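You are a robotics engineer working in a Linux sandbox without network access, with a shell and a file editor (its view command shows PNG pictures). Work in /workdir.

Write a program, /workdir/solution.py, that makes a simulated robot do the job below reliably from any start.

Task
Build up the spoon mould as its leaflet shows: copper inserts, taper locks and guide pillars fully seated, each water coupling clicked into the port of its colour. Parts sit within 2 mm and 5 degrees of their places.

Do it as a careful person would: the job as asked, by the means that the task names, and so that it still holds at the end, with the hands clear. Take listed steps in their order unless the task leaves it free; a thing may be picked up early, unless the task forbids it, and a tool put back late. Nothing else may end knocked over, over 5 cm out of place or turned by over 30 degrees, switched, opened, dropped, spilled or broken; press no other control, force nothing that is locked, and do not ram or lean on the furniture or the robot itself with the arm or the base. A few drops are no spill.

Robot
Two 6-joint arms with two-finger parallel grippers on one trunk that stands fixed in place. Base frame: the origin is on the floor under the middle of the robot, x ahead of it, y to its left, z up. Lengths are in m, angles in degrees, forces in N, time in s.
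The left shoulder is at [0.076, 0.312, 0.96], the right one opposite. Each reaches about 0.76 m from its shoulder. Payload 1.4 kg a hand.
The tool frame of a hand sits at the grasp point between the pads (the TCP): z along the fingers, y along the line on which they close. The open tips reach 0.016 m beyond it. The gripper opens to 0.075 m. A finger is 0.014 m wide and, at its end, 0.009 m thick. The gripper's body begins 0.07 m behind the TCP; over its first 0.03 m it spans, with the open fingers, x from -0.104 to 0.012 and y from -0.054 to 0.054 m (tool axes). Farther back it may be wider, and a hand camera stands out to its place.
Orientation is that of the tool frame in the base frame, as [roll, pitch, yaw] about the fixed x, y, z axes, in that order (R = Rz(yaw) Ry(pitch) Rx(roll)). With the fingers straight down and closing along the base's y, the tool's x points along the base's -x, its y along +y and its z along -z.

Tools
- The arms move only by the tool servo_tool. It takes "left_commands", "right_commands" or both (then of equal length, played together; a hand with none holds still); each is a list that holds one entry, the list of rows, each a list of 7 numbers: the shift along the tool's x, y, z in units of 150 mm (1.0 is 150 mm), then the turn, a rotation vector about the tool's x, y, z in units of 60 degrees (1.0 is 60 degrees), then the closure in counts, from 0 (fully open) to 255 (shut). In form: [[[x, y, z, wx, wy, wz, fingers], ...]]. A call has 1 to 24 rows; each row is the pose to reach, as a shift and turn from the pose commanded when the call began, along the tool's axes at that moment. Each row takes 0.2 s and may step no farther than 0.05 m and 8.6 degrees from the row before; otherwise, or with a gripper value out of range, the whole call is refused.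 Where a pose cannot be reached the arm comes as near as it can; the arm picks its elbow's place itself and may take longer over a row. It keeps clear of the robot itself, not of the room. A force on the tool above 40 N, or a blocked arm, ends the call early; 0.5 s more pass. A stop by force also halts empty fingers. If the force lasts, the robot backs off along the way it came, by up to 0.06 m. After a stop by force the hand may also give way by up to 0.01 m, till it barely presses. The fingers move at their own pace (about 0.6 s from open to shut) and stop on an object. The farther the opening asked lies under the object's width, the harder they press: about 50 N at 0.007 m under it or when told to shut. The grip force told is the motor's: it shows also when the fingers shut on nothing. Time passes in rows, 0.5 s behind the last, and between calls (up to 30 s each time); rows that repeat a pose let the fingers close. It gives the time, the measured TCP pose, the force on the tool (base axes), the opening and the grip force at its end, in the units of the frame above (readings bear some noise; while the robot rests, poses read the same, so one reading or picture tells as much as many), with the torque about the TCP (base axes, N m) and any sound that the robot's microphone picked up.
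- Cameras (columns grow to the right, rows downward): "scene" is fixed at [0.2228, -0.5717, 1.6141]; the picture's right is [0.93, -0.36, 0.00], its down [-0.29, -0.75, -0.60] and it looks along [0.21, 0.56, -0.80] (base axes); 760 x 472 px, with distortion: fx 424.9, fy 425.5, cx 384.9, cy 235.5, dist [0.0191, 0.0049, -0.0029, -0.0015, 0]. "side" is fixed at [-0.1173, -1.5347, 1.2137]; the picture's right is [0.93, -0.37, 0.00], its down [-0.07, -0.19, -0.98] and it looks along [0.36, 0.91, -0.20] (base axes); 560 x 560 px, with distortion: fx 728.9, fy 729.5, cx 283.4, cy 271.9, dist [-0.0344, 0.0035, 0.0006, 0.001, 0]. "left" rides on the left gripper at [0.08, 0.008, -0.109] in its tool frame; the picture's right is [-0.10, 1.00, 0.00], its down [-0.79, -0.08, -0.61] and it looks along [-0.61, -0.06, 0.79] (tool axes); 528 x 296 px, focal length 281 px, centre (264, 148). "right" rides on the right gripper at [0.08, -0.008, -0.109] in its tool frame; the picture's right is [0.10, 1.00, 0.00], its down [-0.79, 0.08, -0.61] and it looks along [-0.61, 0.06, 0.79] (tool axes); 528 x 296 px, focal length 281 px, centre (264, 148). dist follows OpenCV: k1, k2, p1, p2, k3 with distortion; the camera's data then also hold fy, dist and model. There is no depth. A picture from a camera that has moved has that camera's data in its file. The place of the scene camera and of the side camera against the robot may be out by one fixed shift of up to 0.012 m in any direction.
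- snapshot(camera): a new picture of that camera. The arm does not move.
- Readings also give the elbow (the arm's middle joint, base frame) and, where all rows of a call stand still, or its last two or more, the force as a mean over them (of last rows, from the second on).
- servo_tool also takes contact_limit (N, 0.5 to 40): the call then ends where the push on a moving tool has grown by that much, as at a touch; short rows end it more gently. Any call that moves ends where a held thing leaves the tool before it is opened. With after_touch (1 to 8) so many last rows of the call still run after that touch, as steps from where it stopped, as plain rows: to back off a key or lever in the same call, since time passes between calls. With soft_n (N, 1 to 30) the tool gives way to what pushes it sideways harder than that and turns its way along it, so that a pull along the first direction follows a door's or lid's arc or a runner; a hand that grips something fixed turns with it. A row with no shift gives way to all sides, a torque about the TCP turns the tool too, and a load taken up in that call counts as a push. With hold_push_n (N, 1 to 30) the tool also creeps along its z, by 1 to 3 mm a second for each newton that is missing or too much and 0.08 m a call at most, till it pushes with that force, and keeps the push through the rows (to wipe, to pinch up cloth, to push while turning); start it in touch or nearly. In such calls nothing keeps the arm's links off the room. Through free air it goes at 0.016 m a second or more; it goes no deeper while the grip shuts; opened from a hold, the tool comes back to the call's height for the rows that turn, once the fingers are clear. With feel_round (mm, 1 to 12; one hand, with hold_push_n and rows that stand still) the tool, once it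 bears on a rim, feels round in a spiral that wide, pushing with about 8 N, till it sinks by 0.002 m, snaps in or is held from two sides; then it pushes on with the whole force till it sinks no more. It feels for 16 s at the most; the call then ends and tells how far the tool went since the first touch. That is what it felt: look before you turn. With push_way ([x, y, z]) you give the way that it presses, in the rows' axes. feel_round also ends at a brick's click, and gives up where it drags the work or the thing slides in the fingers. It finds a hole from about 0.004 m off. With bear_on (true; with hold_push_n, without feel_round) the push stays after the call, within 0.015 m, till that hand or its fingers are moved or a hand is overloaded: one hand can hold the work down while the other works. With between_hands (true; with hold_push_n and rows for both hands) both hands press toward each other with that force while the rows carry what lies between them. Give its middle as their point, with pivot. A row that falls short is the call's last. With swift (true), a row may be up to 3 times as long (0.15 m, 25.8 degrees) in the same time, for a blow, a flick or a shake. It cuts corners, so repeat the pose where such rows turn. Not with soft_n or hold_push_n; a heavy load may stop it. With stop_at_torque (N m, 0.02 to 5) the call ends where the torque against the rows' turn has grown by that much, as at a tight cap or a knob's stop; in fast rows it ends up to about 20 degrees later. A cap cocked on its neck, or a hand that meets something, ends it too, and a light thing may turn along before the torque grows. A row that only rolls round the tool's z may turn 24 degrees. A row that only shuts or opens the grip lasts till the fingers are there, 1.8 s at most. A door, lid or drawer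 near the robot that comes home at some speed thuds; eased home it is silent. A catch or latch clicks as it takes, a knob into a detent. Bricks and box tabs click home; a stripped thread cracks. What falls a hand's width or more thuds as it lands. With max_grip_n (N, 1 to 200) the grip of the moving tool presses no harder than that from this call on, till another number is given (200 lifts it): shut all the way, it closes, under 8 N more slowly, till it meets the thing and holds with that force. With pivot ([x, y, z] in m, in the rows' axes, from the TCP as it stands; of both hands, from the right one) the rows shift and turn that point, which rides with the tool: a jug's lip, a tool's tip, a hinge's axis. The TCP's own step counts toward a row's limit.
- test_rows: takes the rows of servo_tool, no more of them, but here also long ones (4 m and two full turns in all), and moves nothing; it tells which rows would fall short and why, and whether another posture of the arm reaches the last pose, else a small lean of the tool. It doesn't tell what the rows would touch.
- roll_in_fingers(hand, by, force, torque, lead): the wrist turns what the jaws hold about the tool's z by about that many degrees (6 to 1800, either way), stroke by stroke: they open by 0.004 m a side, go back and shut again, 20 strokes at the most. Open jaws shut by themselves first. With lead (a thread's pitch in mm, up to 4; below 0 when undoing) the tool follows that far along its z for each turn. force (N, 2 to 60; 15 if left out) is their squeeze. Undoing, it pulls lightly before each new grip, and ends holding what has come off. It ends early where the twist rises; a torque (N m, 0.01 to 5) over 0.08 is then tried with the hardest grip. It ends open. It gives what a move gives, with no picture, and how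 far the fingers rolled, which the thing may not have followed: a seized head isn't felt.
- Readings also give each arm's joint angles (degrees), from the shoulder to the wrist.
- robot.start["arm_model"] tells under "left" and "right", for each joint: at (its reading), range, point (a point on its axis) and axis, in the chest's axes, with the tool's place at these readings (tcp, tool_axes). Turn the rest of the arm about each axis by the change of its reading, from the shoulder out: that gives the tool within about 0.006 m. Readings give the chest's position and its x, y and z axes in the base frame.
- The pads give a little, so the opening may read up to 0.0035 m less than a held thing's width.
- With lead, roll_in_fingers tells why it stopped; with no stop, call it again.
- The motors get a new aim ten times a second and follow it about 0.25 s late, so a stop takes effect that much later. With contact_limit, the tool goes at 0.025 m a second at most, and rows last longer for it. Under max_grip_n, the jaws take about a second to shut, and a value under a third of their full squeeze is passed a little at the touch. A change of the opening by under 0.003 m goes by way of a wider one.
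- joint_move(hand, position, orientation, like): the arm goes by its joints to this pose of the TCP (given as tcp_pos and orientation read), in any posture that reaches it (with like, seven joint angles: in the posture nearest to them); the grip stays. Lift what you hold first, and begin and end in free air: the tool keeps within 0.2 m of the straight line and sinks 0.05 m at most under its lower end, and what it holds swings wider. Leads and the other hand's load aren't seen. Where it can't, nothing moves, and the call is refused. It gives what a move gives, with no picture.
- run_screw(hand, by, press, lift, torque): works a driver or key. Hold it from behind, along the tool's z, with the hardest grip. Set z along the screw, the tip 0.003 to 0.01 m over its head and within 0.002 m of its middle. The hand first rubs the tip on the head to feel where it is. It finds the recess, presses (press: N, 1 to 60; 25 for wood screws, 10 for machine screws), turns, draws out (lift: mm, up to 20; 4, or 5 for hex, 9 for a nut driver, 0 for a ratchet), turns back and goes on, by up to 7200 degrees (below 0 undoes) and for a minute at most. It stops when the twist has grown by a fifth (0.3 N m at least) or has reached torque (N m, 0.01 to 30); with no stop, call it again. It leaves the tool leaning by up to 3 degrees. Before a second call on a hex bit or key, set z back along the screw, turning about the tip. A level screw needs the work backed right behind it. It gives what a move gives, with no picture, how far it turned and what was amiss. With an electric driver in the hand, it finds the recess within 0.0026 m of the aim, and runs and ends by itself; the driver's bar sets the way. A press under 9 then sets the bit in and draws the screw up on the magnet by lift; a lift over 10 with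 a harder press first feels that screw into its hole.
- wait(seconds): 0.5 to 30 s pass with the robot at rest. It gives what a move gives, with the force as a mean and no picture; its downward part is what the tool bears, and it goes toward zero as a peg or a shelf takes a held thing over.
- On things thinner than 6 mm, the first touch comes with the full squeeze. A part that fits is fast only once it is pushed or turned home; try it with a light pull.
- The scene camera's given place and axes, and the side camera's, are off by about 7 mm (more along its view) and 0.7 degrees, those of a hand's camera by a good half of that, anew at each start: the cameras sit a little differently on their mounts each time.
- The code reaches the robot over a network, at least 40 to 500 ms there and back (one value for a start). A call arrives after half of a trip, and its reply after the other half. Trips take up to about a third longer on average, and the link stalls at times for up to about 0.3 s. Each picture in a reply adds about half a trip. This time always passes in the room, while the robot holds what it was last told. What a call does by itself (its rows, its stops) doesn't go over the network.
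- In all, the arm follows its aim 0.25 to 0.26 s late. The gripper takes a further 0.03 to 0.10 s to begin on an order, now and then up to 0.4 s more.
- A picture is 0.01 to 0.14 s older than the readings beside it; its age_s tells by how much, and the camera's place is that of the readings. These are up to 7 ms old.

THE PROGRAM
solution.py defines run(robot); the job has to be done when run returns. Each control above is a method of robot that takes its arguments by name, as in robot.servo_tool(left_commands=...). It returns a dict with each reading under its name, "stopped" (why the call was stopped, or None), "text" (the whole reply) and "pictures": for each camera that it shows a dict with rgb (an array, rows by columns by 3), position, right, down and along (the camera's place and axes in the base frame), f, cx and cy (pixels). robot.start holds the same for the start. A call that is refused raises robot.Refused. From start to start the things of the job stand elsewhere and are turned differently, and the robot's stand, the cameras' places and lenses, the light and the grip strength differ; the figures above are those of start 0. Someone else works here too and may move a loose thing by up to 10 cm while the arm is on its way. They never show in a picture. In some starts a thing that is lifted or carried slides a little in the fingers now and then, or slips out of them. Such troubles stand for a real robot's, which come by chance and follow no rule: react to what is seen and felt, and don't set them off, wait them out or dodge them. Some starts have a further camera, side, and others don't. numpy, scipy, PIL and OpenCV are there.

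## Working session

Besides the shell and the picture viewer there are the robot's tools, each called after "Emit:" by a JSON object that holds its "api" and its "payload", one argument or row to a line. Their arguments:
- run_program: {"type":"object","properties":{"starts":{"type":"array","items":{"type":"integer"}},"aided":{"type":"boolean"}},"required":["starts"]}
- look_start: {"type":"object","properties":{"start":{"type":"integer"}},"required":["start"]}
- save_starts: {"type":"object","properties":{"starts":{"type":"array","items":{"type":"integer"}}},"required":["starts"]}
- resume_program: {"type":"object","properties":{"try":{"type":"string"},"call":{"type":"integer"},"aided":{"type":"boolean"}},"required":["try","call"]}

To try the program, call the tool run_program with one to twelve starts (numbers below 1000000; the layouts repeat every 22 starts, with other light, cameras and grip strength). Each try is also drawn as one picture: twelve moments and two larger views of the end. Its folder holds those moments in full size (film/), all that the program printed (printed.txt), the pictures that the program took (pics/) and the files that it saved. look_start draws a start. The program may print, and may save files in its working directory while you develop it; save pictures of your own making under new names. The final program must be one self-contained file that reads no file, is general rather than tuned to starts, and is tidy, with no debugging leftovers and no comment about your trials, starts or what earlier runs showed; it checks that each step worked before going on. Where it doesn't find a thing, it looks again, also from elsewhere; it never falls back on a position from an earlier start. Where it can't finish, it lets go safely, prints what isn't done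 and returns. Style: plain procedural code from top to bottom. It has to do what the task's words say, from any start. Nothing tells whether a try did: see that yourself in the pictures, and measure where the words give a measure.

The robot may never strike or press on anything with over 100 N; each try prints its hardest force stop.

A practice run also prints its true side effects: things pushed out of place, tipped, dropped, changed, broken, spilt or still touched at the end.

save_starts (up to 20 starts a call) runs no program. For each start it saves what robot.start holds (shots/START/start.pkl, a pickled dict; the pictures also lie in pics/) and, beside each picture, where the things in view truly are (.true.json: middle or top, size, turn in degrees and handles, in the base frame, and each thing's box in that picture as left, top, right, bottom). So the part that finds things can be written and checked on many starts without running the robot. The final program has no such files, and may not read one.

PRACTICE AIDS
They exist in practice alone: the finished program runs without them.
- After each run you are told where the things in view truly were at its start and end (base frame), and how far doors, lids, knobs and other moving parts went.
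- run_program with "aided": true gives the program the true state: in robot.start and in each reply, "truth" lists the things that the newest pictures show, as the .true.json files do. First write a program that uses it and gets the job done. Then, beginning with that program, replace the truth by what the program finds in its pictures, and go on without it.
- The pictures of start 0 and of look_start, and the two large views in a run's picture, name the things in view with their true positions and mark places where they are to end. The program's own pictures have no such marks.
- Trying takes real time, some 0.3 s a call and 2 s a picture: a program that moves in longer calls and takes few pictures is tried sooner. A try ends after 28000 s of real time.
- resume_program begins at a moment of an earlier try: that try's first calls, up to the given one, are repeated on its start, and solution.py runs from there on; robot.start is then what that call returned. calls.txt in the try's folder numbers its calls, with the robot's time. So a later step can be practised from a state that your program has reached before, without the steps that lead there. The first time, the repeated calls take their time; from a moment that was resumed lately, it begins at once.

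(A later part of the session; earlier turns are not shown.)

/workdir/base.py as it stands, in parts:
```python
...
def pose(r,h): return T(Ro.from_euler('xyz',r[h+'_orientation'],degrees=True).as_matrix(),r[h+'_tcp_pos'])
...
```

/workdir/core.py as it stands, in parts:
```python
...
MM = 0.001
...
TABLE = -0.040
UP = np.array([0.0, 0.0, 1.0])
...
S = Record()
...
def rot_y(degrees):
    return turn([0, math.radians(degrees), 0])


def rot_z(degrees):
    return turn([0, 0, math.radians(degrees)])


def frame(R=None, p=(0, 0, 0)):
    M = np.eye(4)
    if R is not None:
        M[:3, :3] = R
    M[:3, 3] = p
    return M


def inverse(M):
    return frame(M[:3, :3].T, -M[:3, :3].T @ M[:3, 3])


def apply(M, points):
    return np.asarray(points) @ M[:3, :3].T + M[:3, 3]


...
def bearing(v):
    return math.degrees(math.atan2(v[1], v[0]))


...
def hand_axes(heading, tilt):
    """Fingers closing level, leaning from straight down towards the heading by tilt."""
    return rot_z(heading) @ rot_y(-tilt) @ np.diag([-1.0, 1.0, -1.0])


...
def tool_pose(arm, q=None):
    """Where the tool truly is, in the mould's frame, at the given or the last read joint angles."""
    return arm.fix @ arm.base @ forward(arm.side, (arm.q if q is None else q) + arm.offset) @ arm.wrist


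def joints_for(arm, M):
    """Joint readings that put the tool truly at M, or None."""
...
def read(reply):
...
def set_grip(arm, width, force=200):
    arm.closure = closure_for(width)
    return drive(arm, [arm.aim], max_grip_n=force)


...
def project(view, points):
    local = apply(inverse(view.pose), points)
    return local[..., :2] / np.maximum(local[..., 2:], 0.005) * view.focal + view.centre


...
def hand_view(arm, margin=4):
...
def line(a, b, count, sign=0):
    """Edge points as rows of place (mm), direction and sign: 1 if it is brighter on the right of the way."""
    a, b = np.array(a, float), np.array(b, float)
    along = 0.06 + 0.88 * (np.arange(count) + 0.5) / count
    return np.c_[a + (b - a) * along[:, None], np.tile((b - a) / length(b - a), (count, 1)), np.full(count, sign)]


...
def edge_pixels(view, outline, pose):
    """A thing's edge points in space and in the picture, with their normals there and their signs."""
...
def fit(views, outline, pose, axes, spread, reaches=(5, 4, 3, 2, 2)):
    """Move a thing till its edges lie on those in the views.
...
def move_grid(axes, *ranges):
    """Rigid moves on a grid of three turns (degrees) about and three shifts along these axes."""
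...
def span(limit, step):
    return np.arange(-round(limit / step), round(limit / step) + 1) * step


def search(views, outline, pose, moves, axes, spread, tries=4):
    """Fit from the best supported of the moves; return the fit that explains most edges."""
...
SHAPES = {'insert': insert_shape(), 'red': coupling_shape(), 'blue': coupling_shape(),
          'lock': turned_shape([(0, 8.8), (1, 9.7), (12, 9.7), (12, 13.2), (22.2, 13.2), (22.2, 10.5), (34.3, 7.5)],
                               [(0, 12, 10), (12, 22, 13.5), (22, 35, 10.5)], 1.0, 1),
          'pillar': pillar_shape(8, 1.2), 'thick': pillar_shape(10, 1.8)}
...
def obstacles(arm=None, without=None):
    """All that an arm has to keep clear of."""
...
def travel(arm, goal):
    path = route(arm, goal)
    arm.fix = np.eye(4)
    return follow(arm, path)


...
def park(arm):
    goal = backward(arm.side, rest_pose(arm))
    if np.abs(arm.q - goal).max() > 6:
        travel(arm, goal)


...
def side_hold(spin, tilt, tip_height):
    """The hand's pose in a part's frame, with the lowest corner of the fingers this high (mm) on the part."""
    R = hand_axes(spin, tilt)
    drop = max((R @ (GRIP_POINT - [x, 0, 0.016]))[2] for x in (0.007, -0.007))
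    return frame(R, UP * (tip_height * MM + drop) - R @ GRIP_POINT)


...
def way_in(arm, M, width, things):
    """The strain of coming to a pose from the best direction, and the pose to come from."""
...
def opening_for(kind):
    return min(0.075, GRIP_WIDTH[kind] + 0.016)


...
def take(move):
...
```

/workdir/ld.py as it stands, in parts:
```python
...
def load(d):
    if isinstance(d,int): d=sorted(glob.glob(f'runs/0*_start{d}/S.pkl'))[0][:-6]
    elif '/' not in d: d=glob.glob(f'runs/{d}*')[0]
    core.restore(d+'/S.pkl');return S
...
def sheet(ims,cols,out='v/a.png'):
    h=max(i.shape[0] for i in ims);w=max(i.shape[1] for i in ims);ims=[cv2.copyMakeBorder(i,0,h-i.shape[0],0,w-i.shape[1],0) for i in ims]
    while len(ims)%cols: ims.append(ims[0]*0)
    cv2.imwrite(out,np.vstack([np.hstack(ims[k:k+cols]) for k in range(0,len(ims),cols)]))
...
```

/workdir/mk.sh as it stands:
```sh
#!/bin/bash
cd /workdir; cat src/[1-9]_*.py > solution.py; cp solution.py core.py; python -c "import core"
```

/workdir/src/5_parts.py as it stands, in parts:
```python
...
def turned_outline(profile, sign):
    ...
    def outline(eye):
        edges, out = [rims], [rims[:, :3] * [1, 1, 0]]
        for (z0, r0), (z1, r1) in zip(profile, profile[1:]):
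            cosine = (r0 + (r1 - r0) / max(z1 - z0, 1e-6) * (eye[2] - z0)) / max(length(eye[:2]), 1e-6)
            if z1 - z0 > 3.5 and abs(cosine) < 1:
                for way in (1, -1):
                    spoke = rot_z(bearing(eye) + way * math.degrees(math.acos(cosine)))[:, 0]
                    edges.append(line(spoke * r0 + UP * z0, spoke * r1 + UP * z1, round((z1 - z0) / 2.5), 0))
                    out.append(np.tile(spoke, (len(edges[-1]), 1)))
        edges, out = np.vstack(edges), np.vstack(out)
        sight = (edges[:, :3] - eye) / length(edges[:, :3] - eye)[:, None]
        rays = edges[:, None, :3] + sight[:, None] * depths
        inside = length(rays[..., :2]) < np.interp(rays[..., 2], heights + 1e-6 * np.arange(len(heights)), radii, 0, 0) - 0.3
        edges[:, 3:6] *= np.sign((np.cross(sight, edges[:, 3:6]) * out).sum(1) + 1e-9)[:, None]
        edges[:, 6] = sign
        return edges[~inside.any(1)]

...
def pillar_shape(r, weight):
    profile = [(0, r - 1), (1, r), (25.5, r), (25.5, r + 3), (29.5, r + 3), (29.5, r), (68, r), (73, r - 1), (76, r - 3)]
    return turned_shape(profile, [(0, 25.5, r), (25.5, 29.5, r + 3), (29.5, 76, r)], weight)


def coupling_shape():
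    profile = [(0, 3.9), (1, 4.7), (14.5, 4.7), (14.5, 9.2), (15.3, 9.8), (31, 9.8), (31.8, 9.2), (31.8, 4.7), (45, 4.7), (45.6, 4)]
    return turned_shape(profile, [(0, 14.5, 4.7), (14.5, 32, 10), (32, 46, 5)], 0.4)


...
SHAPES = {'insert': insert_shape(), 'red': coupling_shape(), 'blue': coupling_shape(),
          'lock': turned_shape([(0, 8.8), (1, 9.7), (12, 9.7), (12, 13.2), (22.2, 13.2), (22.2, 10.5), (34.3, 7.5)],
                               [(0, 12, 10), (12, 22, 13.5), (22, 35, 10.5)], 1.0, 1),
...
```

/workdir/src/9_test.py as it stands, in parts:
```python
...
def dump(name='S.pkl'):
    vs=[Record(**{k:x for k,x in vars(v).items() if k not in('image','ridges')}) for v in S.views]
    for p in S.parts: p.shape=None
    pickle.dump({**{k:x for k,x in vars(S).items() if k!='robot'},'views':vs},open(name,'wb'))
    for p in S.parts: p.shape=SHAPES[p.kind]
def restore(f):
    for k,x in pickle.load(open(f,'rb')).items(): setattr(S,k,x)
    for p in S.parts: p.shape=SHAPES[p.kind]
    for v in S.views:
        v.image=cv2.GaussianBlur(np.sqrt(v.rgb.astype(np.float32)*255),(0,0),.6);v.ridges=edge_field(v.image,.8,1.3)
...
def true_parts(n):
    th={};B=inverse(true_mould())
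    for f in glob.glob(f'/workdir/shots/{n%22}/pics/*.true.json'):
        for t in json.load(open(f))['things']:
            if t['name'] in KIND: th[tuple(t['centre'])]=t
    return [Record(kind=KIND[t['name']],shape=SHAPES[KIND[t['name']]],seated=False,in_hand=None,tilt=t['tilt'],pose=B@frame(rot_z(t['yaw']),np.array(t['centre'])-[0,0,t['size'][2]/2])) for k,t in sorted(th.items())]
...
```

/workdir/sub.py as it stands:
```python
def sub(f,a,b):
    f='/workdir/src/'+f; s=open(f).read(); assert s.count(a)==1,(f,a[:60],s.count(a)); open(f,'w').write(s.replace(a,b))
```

View /workdir/v/a.png

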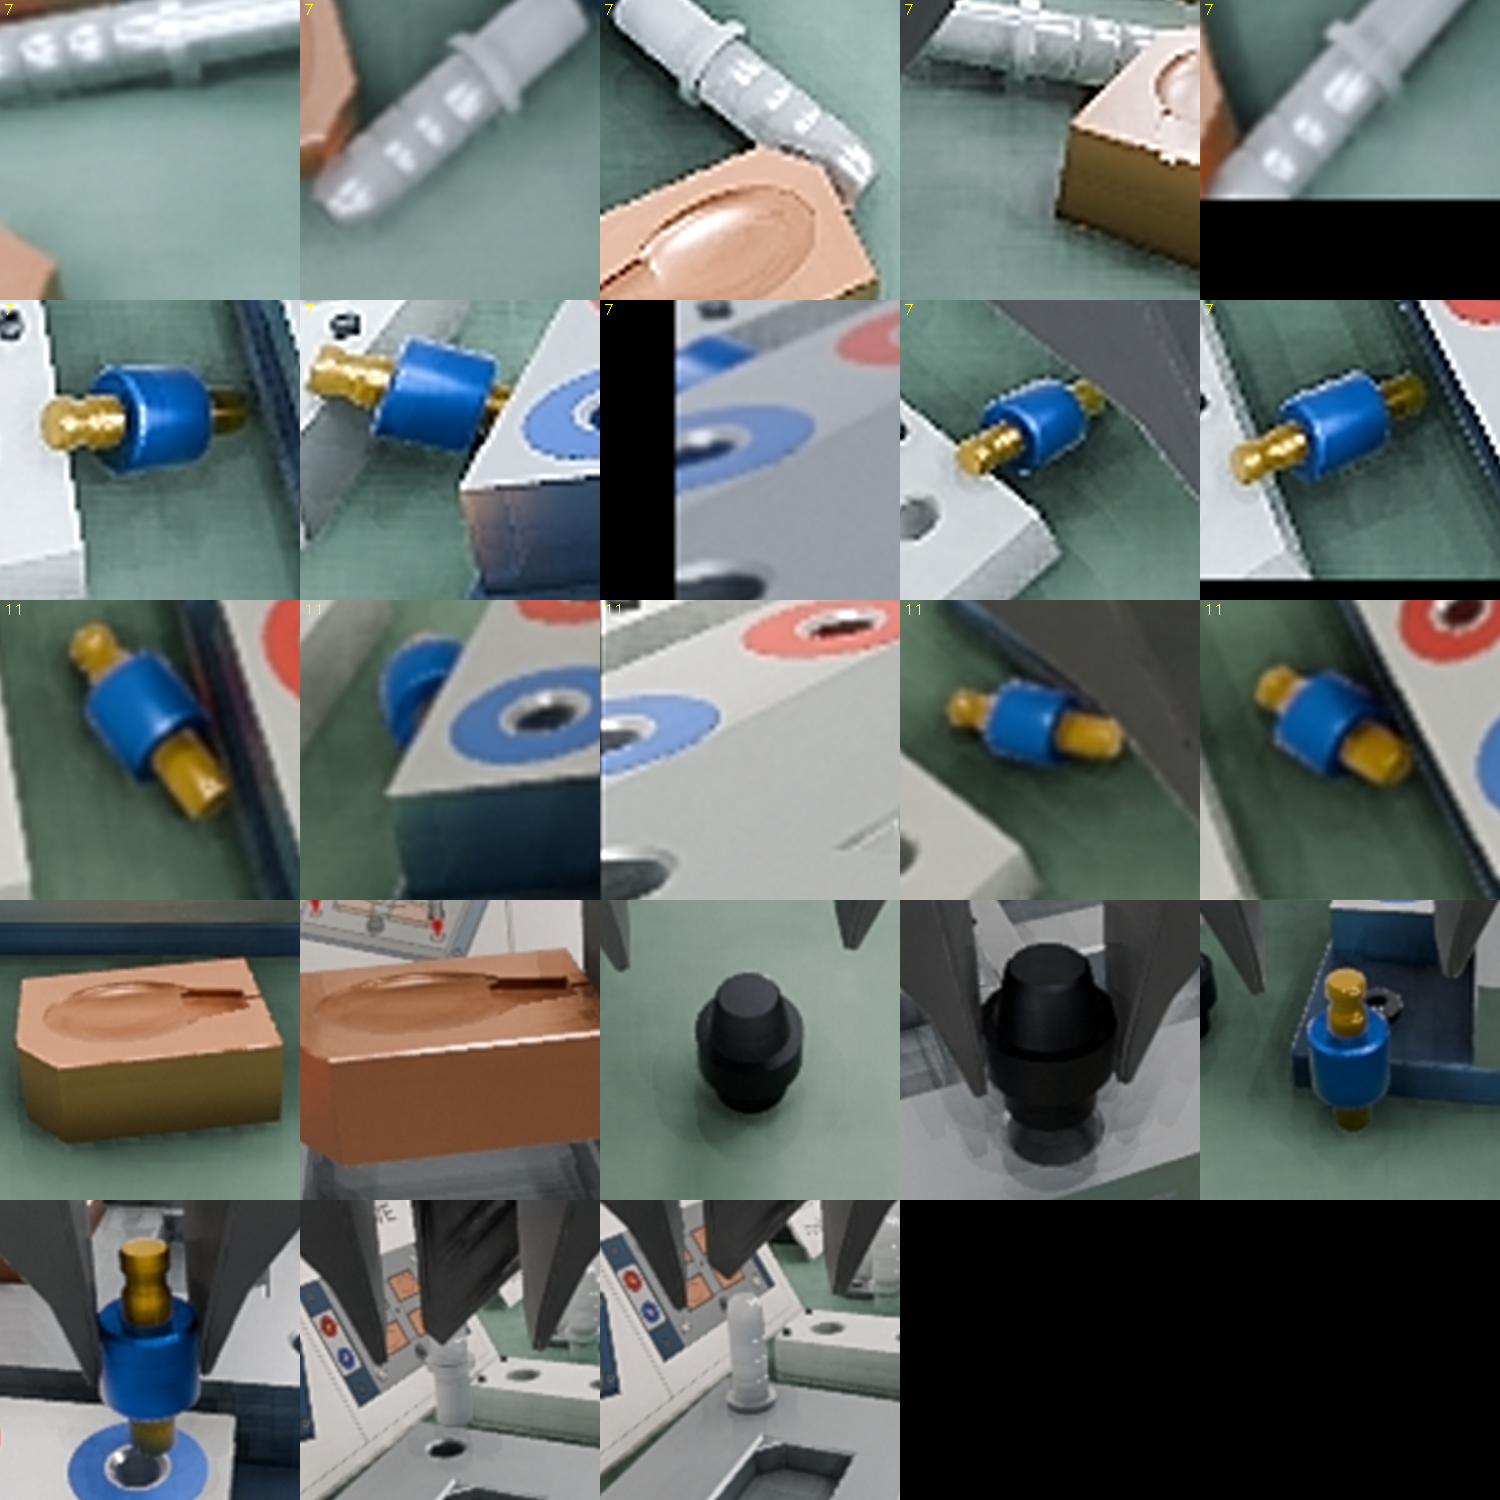

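```bash
cd /workdir; cp exp.py old/exp15.py; cat > exp.py <<'E'
restore('/workdir/runs/011_start0/S.pkl');S.robot=S.robot;read(S.robot.start);S.parts=true_parts(0);S.views=[];S.log=[];S.leaflet=frame(rot_y(27),(.13,-.09,TABLE))
L,R=S.arms
try:
  for pi,arm in((4,L),(6,L),(10,L),(0,R),(9,R)):
    part=S.parts[pi];things=obstacles(arm,part);best=(1e9,)
    for sp in range(-180,180,15):
        hold=side_hold(sp,45,{'lock':14,'blue':20,'red':20}.get(part.kind,34));c,b=way_in(arm,part.pose@hold,opening_for(part.kind),things)
        if c<best[0]: best=(c,hold,b)
    print(part.kind,best[0])
    if best[0]>100: continue
    take(Record(arm=arm,part=part,hold=best[1],before=best[2]));q=arm.q.copy()
    for y in(.19,.23):
        travel(arm,joints_for(arm,frame(hand_axes(0 if y<.2 else arm.side*30,-15),[-.17,y*arm.side,.10])));v=hand_view(arm);v.part=tool_pose(arm)@part.in_hand;v.kind=part.kind
    travel(arm,q);arm.held=None;set_grip(arm,opening_for(part.kind));park(arm)
finally: dump()
E
./mk.sh
```

```text
(no output)
```

Emit:
{"api": "resume_program", "payload": {
  "try": "011_start0",
  "call": 32
}}

```text
start 0: the program ran to its end; ended at 195 s after 60 calls; force stops 0; side effects: none; picture: runs/016_start0/film.png
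truly, at the start (base frame, m): cavity insert middle [0.721, 0.311, 0.752], turned 8.0 degrees; cavity insert middle [0.422, 0.098, 0.752], turned 101.0 degrees; cavity insert middle [0.421, -0.011, 0.752], turned 151.0 degrees; cavity insert middle [0.51, -0.257, 0.752], turned 62.0 degrees; guide pillar middle [0.379, -0.101, 0.778], turned -5.0 degrees; guide pillar middle [0.416, -0.16, 0.778], turned -19.0 degrees; guide pillar middle [0.45, -0.098, 0.778], turned -113.0 degrees; thick guide pillar middle [0.633, -0.253, 0.778], turned 47.0 degrees; taper lock middle [0.506, 0.264, 0.757], turned 145.0 degrees; taper lock middle [0.424, 0.268, 0.757], turned 79.0 degrees; blue water coupling middle [0.476, 0.203, 0.763], turned -105.0 degrees; red water coupling middle [0.657, 0.236, 0.763], turned -169.0 degrees; blue hose plug middle [0.396, -0.388, 0.747], turned 180.0 degrees; yellow hose plug middle [0.436, -0.388, 0.747], turned 180.0 degrees; blue hose plug middle [0.476, -0.388, 0.747], turned 180.0 degrees; yellow hose plug middle [0.516, -0.388, 0.747], turned 180.0 degrees
truly, at the end (base frame, m): cavity insert middle [0.721, 0.311, 0.752], turned 8.0 degrees; cavity insert middle [0.422, 0.098, 0.752], turned 101.0 degrees; cavity insert middle [0.421, -0.011, 0.752], turned 151.0 degrees; cavity insert middle [0.51, -0.257, 0.752], turned 62.0 degrees; guide pillar middle [0.386, -0.098, 0.778], turned -2.0 degrees; guide pillar middle [0.416, -0.16, 0.778], turned -19.0 degrees; guide pillar middle [0.45, -0.098, 0.778], turned -113.0 degrees; thick guide pillar middle [0.633, -0.257, 0.778], turned 46.0 degrees; taper lock middle [0.506, 0.264, 0.757], turned 145.0 degrees; taper lock middle [0.42, 0.263, 0.757], turned 78.0 degrees; blue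 water coupling middle [0.475, 0.204, 0.763], turned -105.0 degrees; red water coupling middle [0.659, 0.238, 0.763], turned -174.0 degrees; blue hose plug middle [0.396, -0.388, 0.747], turned 180.0 degrees; yellow hose plug middle [0.436, -0.388, 0.747], turned 180.0 degrees; blue hose plug middle [0.476, -0.388, 0.747], turned 180.0 degrees; yellow hose plug middle [0.516, -0.388, 0.747], turned 180.0 degrees
lock 0.0
   refit 0.96 80 [ 3.17 -5.6  -0.69]
   at grip [ 0.13 -0.01 -0.53  1.71 -2.16  0.32]
   shut 0.0257 50.1
blue 0.32469780317881825
   refit 0.77 83 [ 1.57 -0.03  0.12]
   at grip [-0.11 -0.04 -0.22 -0.95  1.57  1.09]
   shut 0.0182 49.9
red 0.5776000000000097
   refit 0.77 87 [-1.39  0.81  0.37]
   at grip [-0.27  0.17 -0.3  -1.12  0.01 -2.38]
   shut 0.0184 49.6
pillar 0.0
   refit 0.95 109 [-0.02 -0.04  0.54]
   at grip [ 0.35 -0.33 -0.08 -1.6  -2.86 -0.11]
   shut 0.0148 49.8
thick 0.10688685406297552
   refit 0.86 118 [ 1.67 -1.99  1.4 ]
   at grip [-0.02 -0.19  0.17 -0.91 -0.66 -0.9 ]
   shut 0.019 50.4
```

```bash
cd /workdir; d=$(ls -d runs/* | tail -1); cat > t15.py <<'E'
from ld import *
load(sys.argv[1]);ims=[]
for v in S.views:
    if not hasattr(v,'part'): continue
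    sh=SHAPES[v.kind];M=v.part;ax=frame(v.pose[:3,:3],M[:3,3]);f=fit([v],sh.outline,M,ax,[.5,.5,1,.002,.002,.0003],(6,4,3,2));M=f.pose
    eye=apply(inverse(M),v.pose[:3,3]);t=rot_z(bearing(eye))[:,1];sc=9
    r,z=np.meshgrid(np.arange(-17,17,1/sc),np.arange(80,-4,-1/sc));P=apply(M,(r[...,None]*t+z[...,None]*UP)*MM);U=project(v,P).astype(np.float32)
    im=cv2.remap(v.rgb,U,None,cv2.INTER_CUBIC)[...,::-1].copy()
    for zz in range(0,80,2): cv2.line(im,(0,(80-zz)*sc),(14 if zz%10==0 else 6,(80-zz)*sc),(0,0,255))
    for rr in range(-16,17,2): cv2.line(im,((17+rr)*sc,745),((17+rr)*sc,756 if rr%10 else 735),(0,0,255))
    e=edge_pixels(v,sh.outline,M)[0];e=apply(inverse(M),e);n=rot_z(bearing(eye))[:,0];e=eye+(e-eye)*(eye@n/((eye-e)@n))[:,None]
    if len(ims)%2:
        for p in e/MM: cv2.circle(im,(int((17+p@t)*sc),int((80-p[2])*sc)),1,(0,0,255),-1)
    print(v.kind,f.share,eye/MM);ims.append(im)
sheet(ims,5)
E
python t15.py $d
```

```text
lock 0.84615386 [121.96  61.56  49.07]
lock 0.84615386 [121.8   61.55  49.27]
blue 0.75 [  -7.47 -133.09   58.41]
blue 0.7627119 [  -7.43 -133.2    58.18]
red 0.78125 [  61.51 -121.46   61.51]
red 0.73846155 [  61.43 -121.27   61.9 ]
pillar 0.58998525 [ -66.49 -124.34   67.99]
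pillar 0.5881774 [ -66.55 -124.14   68.19]
thick 0.4198417 [ -5.01 141.95  67.87]
thick 0.5426701 [ -4.97 141.8   67.98]
```

View /workdir/v/a.png

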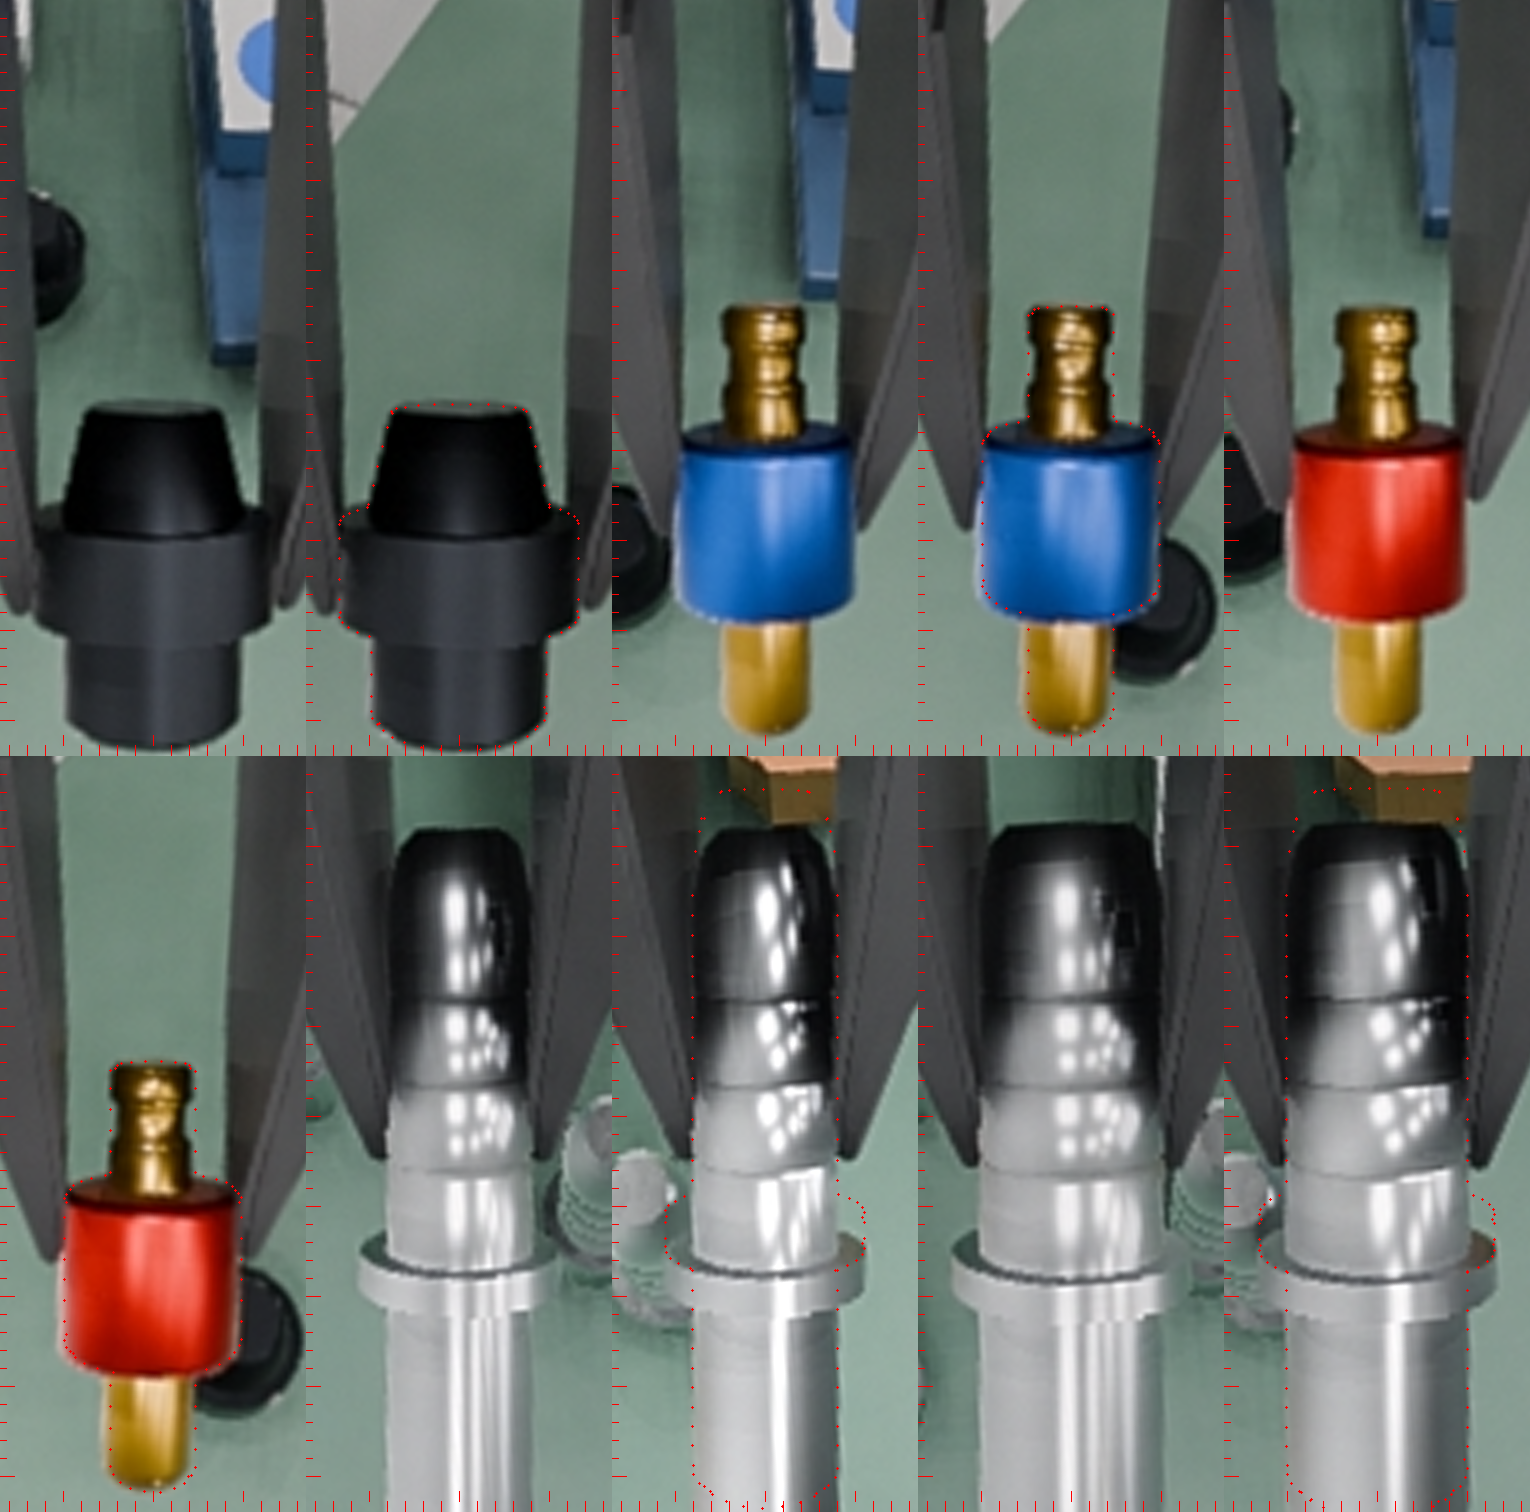

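```bash
cd /workdir; python - <<'E'
from sub import sub
sub('5_parts.py',"[(0, r - 1), (1, r), (25.5, r), (25.5, r + 3), (29.5, r + 3), (29.5, r), (68, r), (73, r - 1), (76, r - 3)]","[(0, r - 1.5), (1.5, r), (26, r), (26, r + 3), (30, r + 3), (30, r), (65, r), (74.5, r - 1.3), (76, r - 2.8)]")
sub('5_parts.py',"[(0, 25.5, r), (25.5, 29.5, r + 3), (29.5, 76, r)]","[(0, 26, r), (26, 30, r + 3), (30, 76, r)]")
sub('5_parts.py',"""[(0, 3.9), (1, 4.7), (14.5, 4.7), (14.5, 9.2), (15.3, 9.8), (31, 9.8), (31.8, 9.2), (31.8, 4.7), (45, 4.7), (45.6, 4)]""",
"""[(0, 3.6), (1.5, 4.9), (14, 4.9), (14, 9), (15, 9.9), (31, 9.9), (32, 9), (32, 4.5), (37, 4.5), (38, 3.8),
               (41, 3.8), (42, 4.5), (45.2, 4.5), (46, 3.8)]""")
sub('5_parts.py',"[(0, 14.5, 4.7), (14.5, 32, 10), (32, 46, 5)]","[(0, 14, 5), (14, 32, 10), (32, 46, 4.5)]")
sub('5_parts.py',"if z1 - z0 > 3.5 and","if z1 - z0 > 2.9 and")
sub('5_parts.py',"round((z1 - z0) / 2.5), 0))","max(3, round((z1 - z0) / 2.5)), 0))")
sub('5_parts.py',"[(0, 8.8), (1, 9.7), (12, 9.7), (12, 13.2), (22.2, 13.2), (22.2, 10.5), (34.3, 7.5)]","[(0, 8.5), (1.3, 9.8), (12, 9.8), (12, 13.3), (22.2, 13.3), (22.2, 10.2), (33.5, 7.8), (34.4, 7)]")
s=open('t15.py').read().replace("f=fit([v],sh.outline,M,ax,[.5,.5,1,.002,.002,.0003],(6,4,3,2))","f=search([v],sh.outline,M,move_grid(ax,0,0,0,0,span(.006,.001),0),ax,[1,.5,1,.002,.002,.002],2);print(f.moved*np.repeat([57.3,1000],3))").replace("if len(ims)%2:","if 1:").replace("ims.append(im)","ims.append(im[:,20:-20])").replace("sheet(ims,5)","sheet(ims[::2],5)").replace("np.arange(80,-4,-1/sc)","np.arange(80,-7,-1/sc)")
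open('t15.py','w').write(s)
E
./mk.sh; python t15.py 016
```

```text
[ 0.57 -0.01  0.03  0.14 -0.31  0.92]
lock 0.8245614 [122.73  61.87  48.65]
[ 0.45 -0.    0.1   0.18 -0.32  1.08]
lock 0.8245614 [122.77  61.91  48.97]
[-0.04 -0.02 -0.81 -0.48 -0.03  1.22]
blue 0.90789473 [  -7.4  -134.46   58.24]
[-0.05 -0.07 -2.31 -1.58 -0.02  1.3 ]
blue 0.80263156 [  -7.29 -134.53   58.36]
[ 0.81 -0.01  0.02 -0.25 -0.51  3.13]
red 0.8607595 [  63.18 -124.41   60.93]
[ 0.88 -0.03 -0.43 -0.58 -0.59  3.17]
red 0.85 [  63.27 -124.49   60.87]
[ 0.5   0.01 -0.09  0.36 -0.07 -0.54]
pillar 0.9138026 [ -66.31 -123.85   71.31]
[ 0.86  0.01 -0.27  0.36 -0.06 -1.15]
pillar 0.89829075 [ -66.03 -123.82   70.36]
[ 0.55  0.01  0.06  0.13 -0.1  -2.18]
thick 0.9349587 [ -4.88 140.    70.37]
[ 0.56  0.01 -0.1   0.12  0.9  -2.33]
thick 0.93645114 [ -5.02 139.85  70.34]
```

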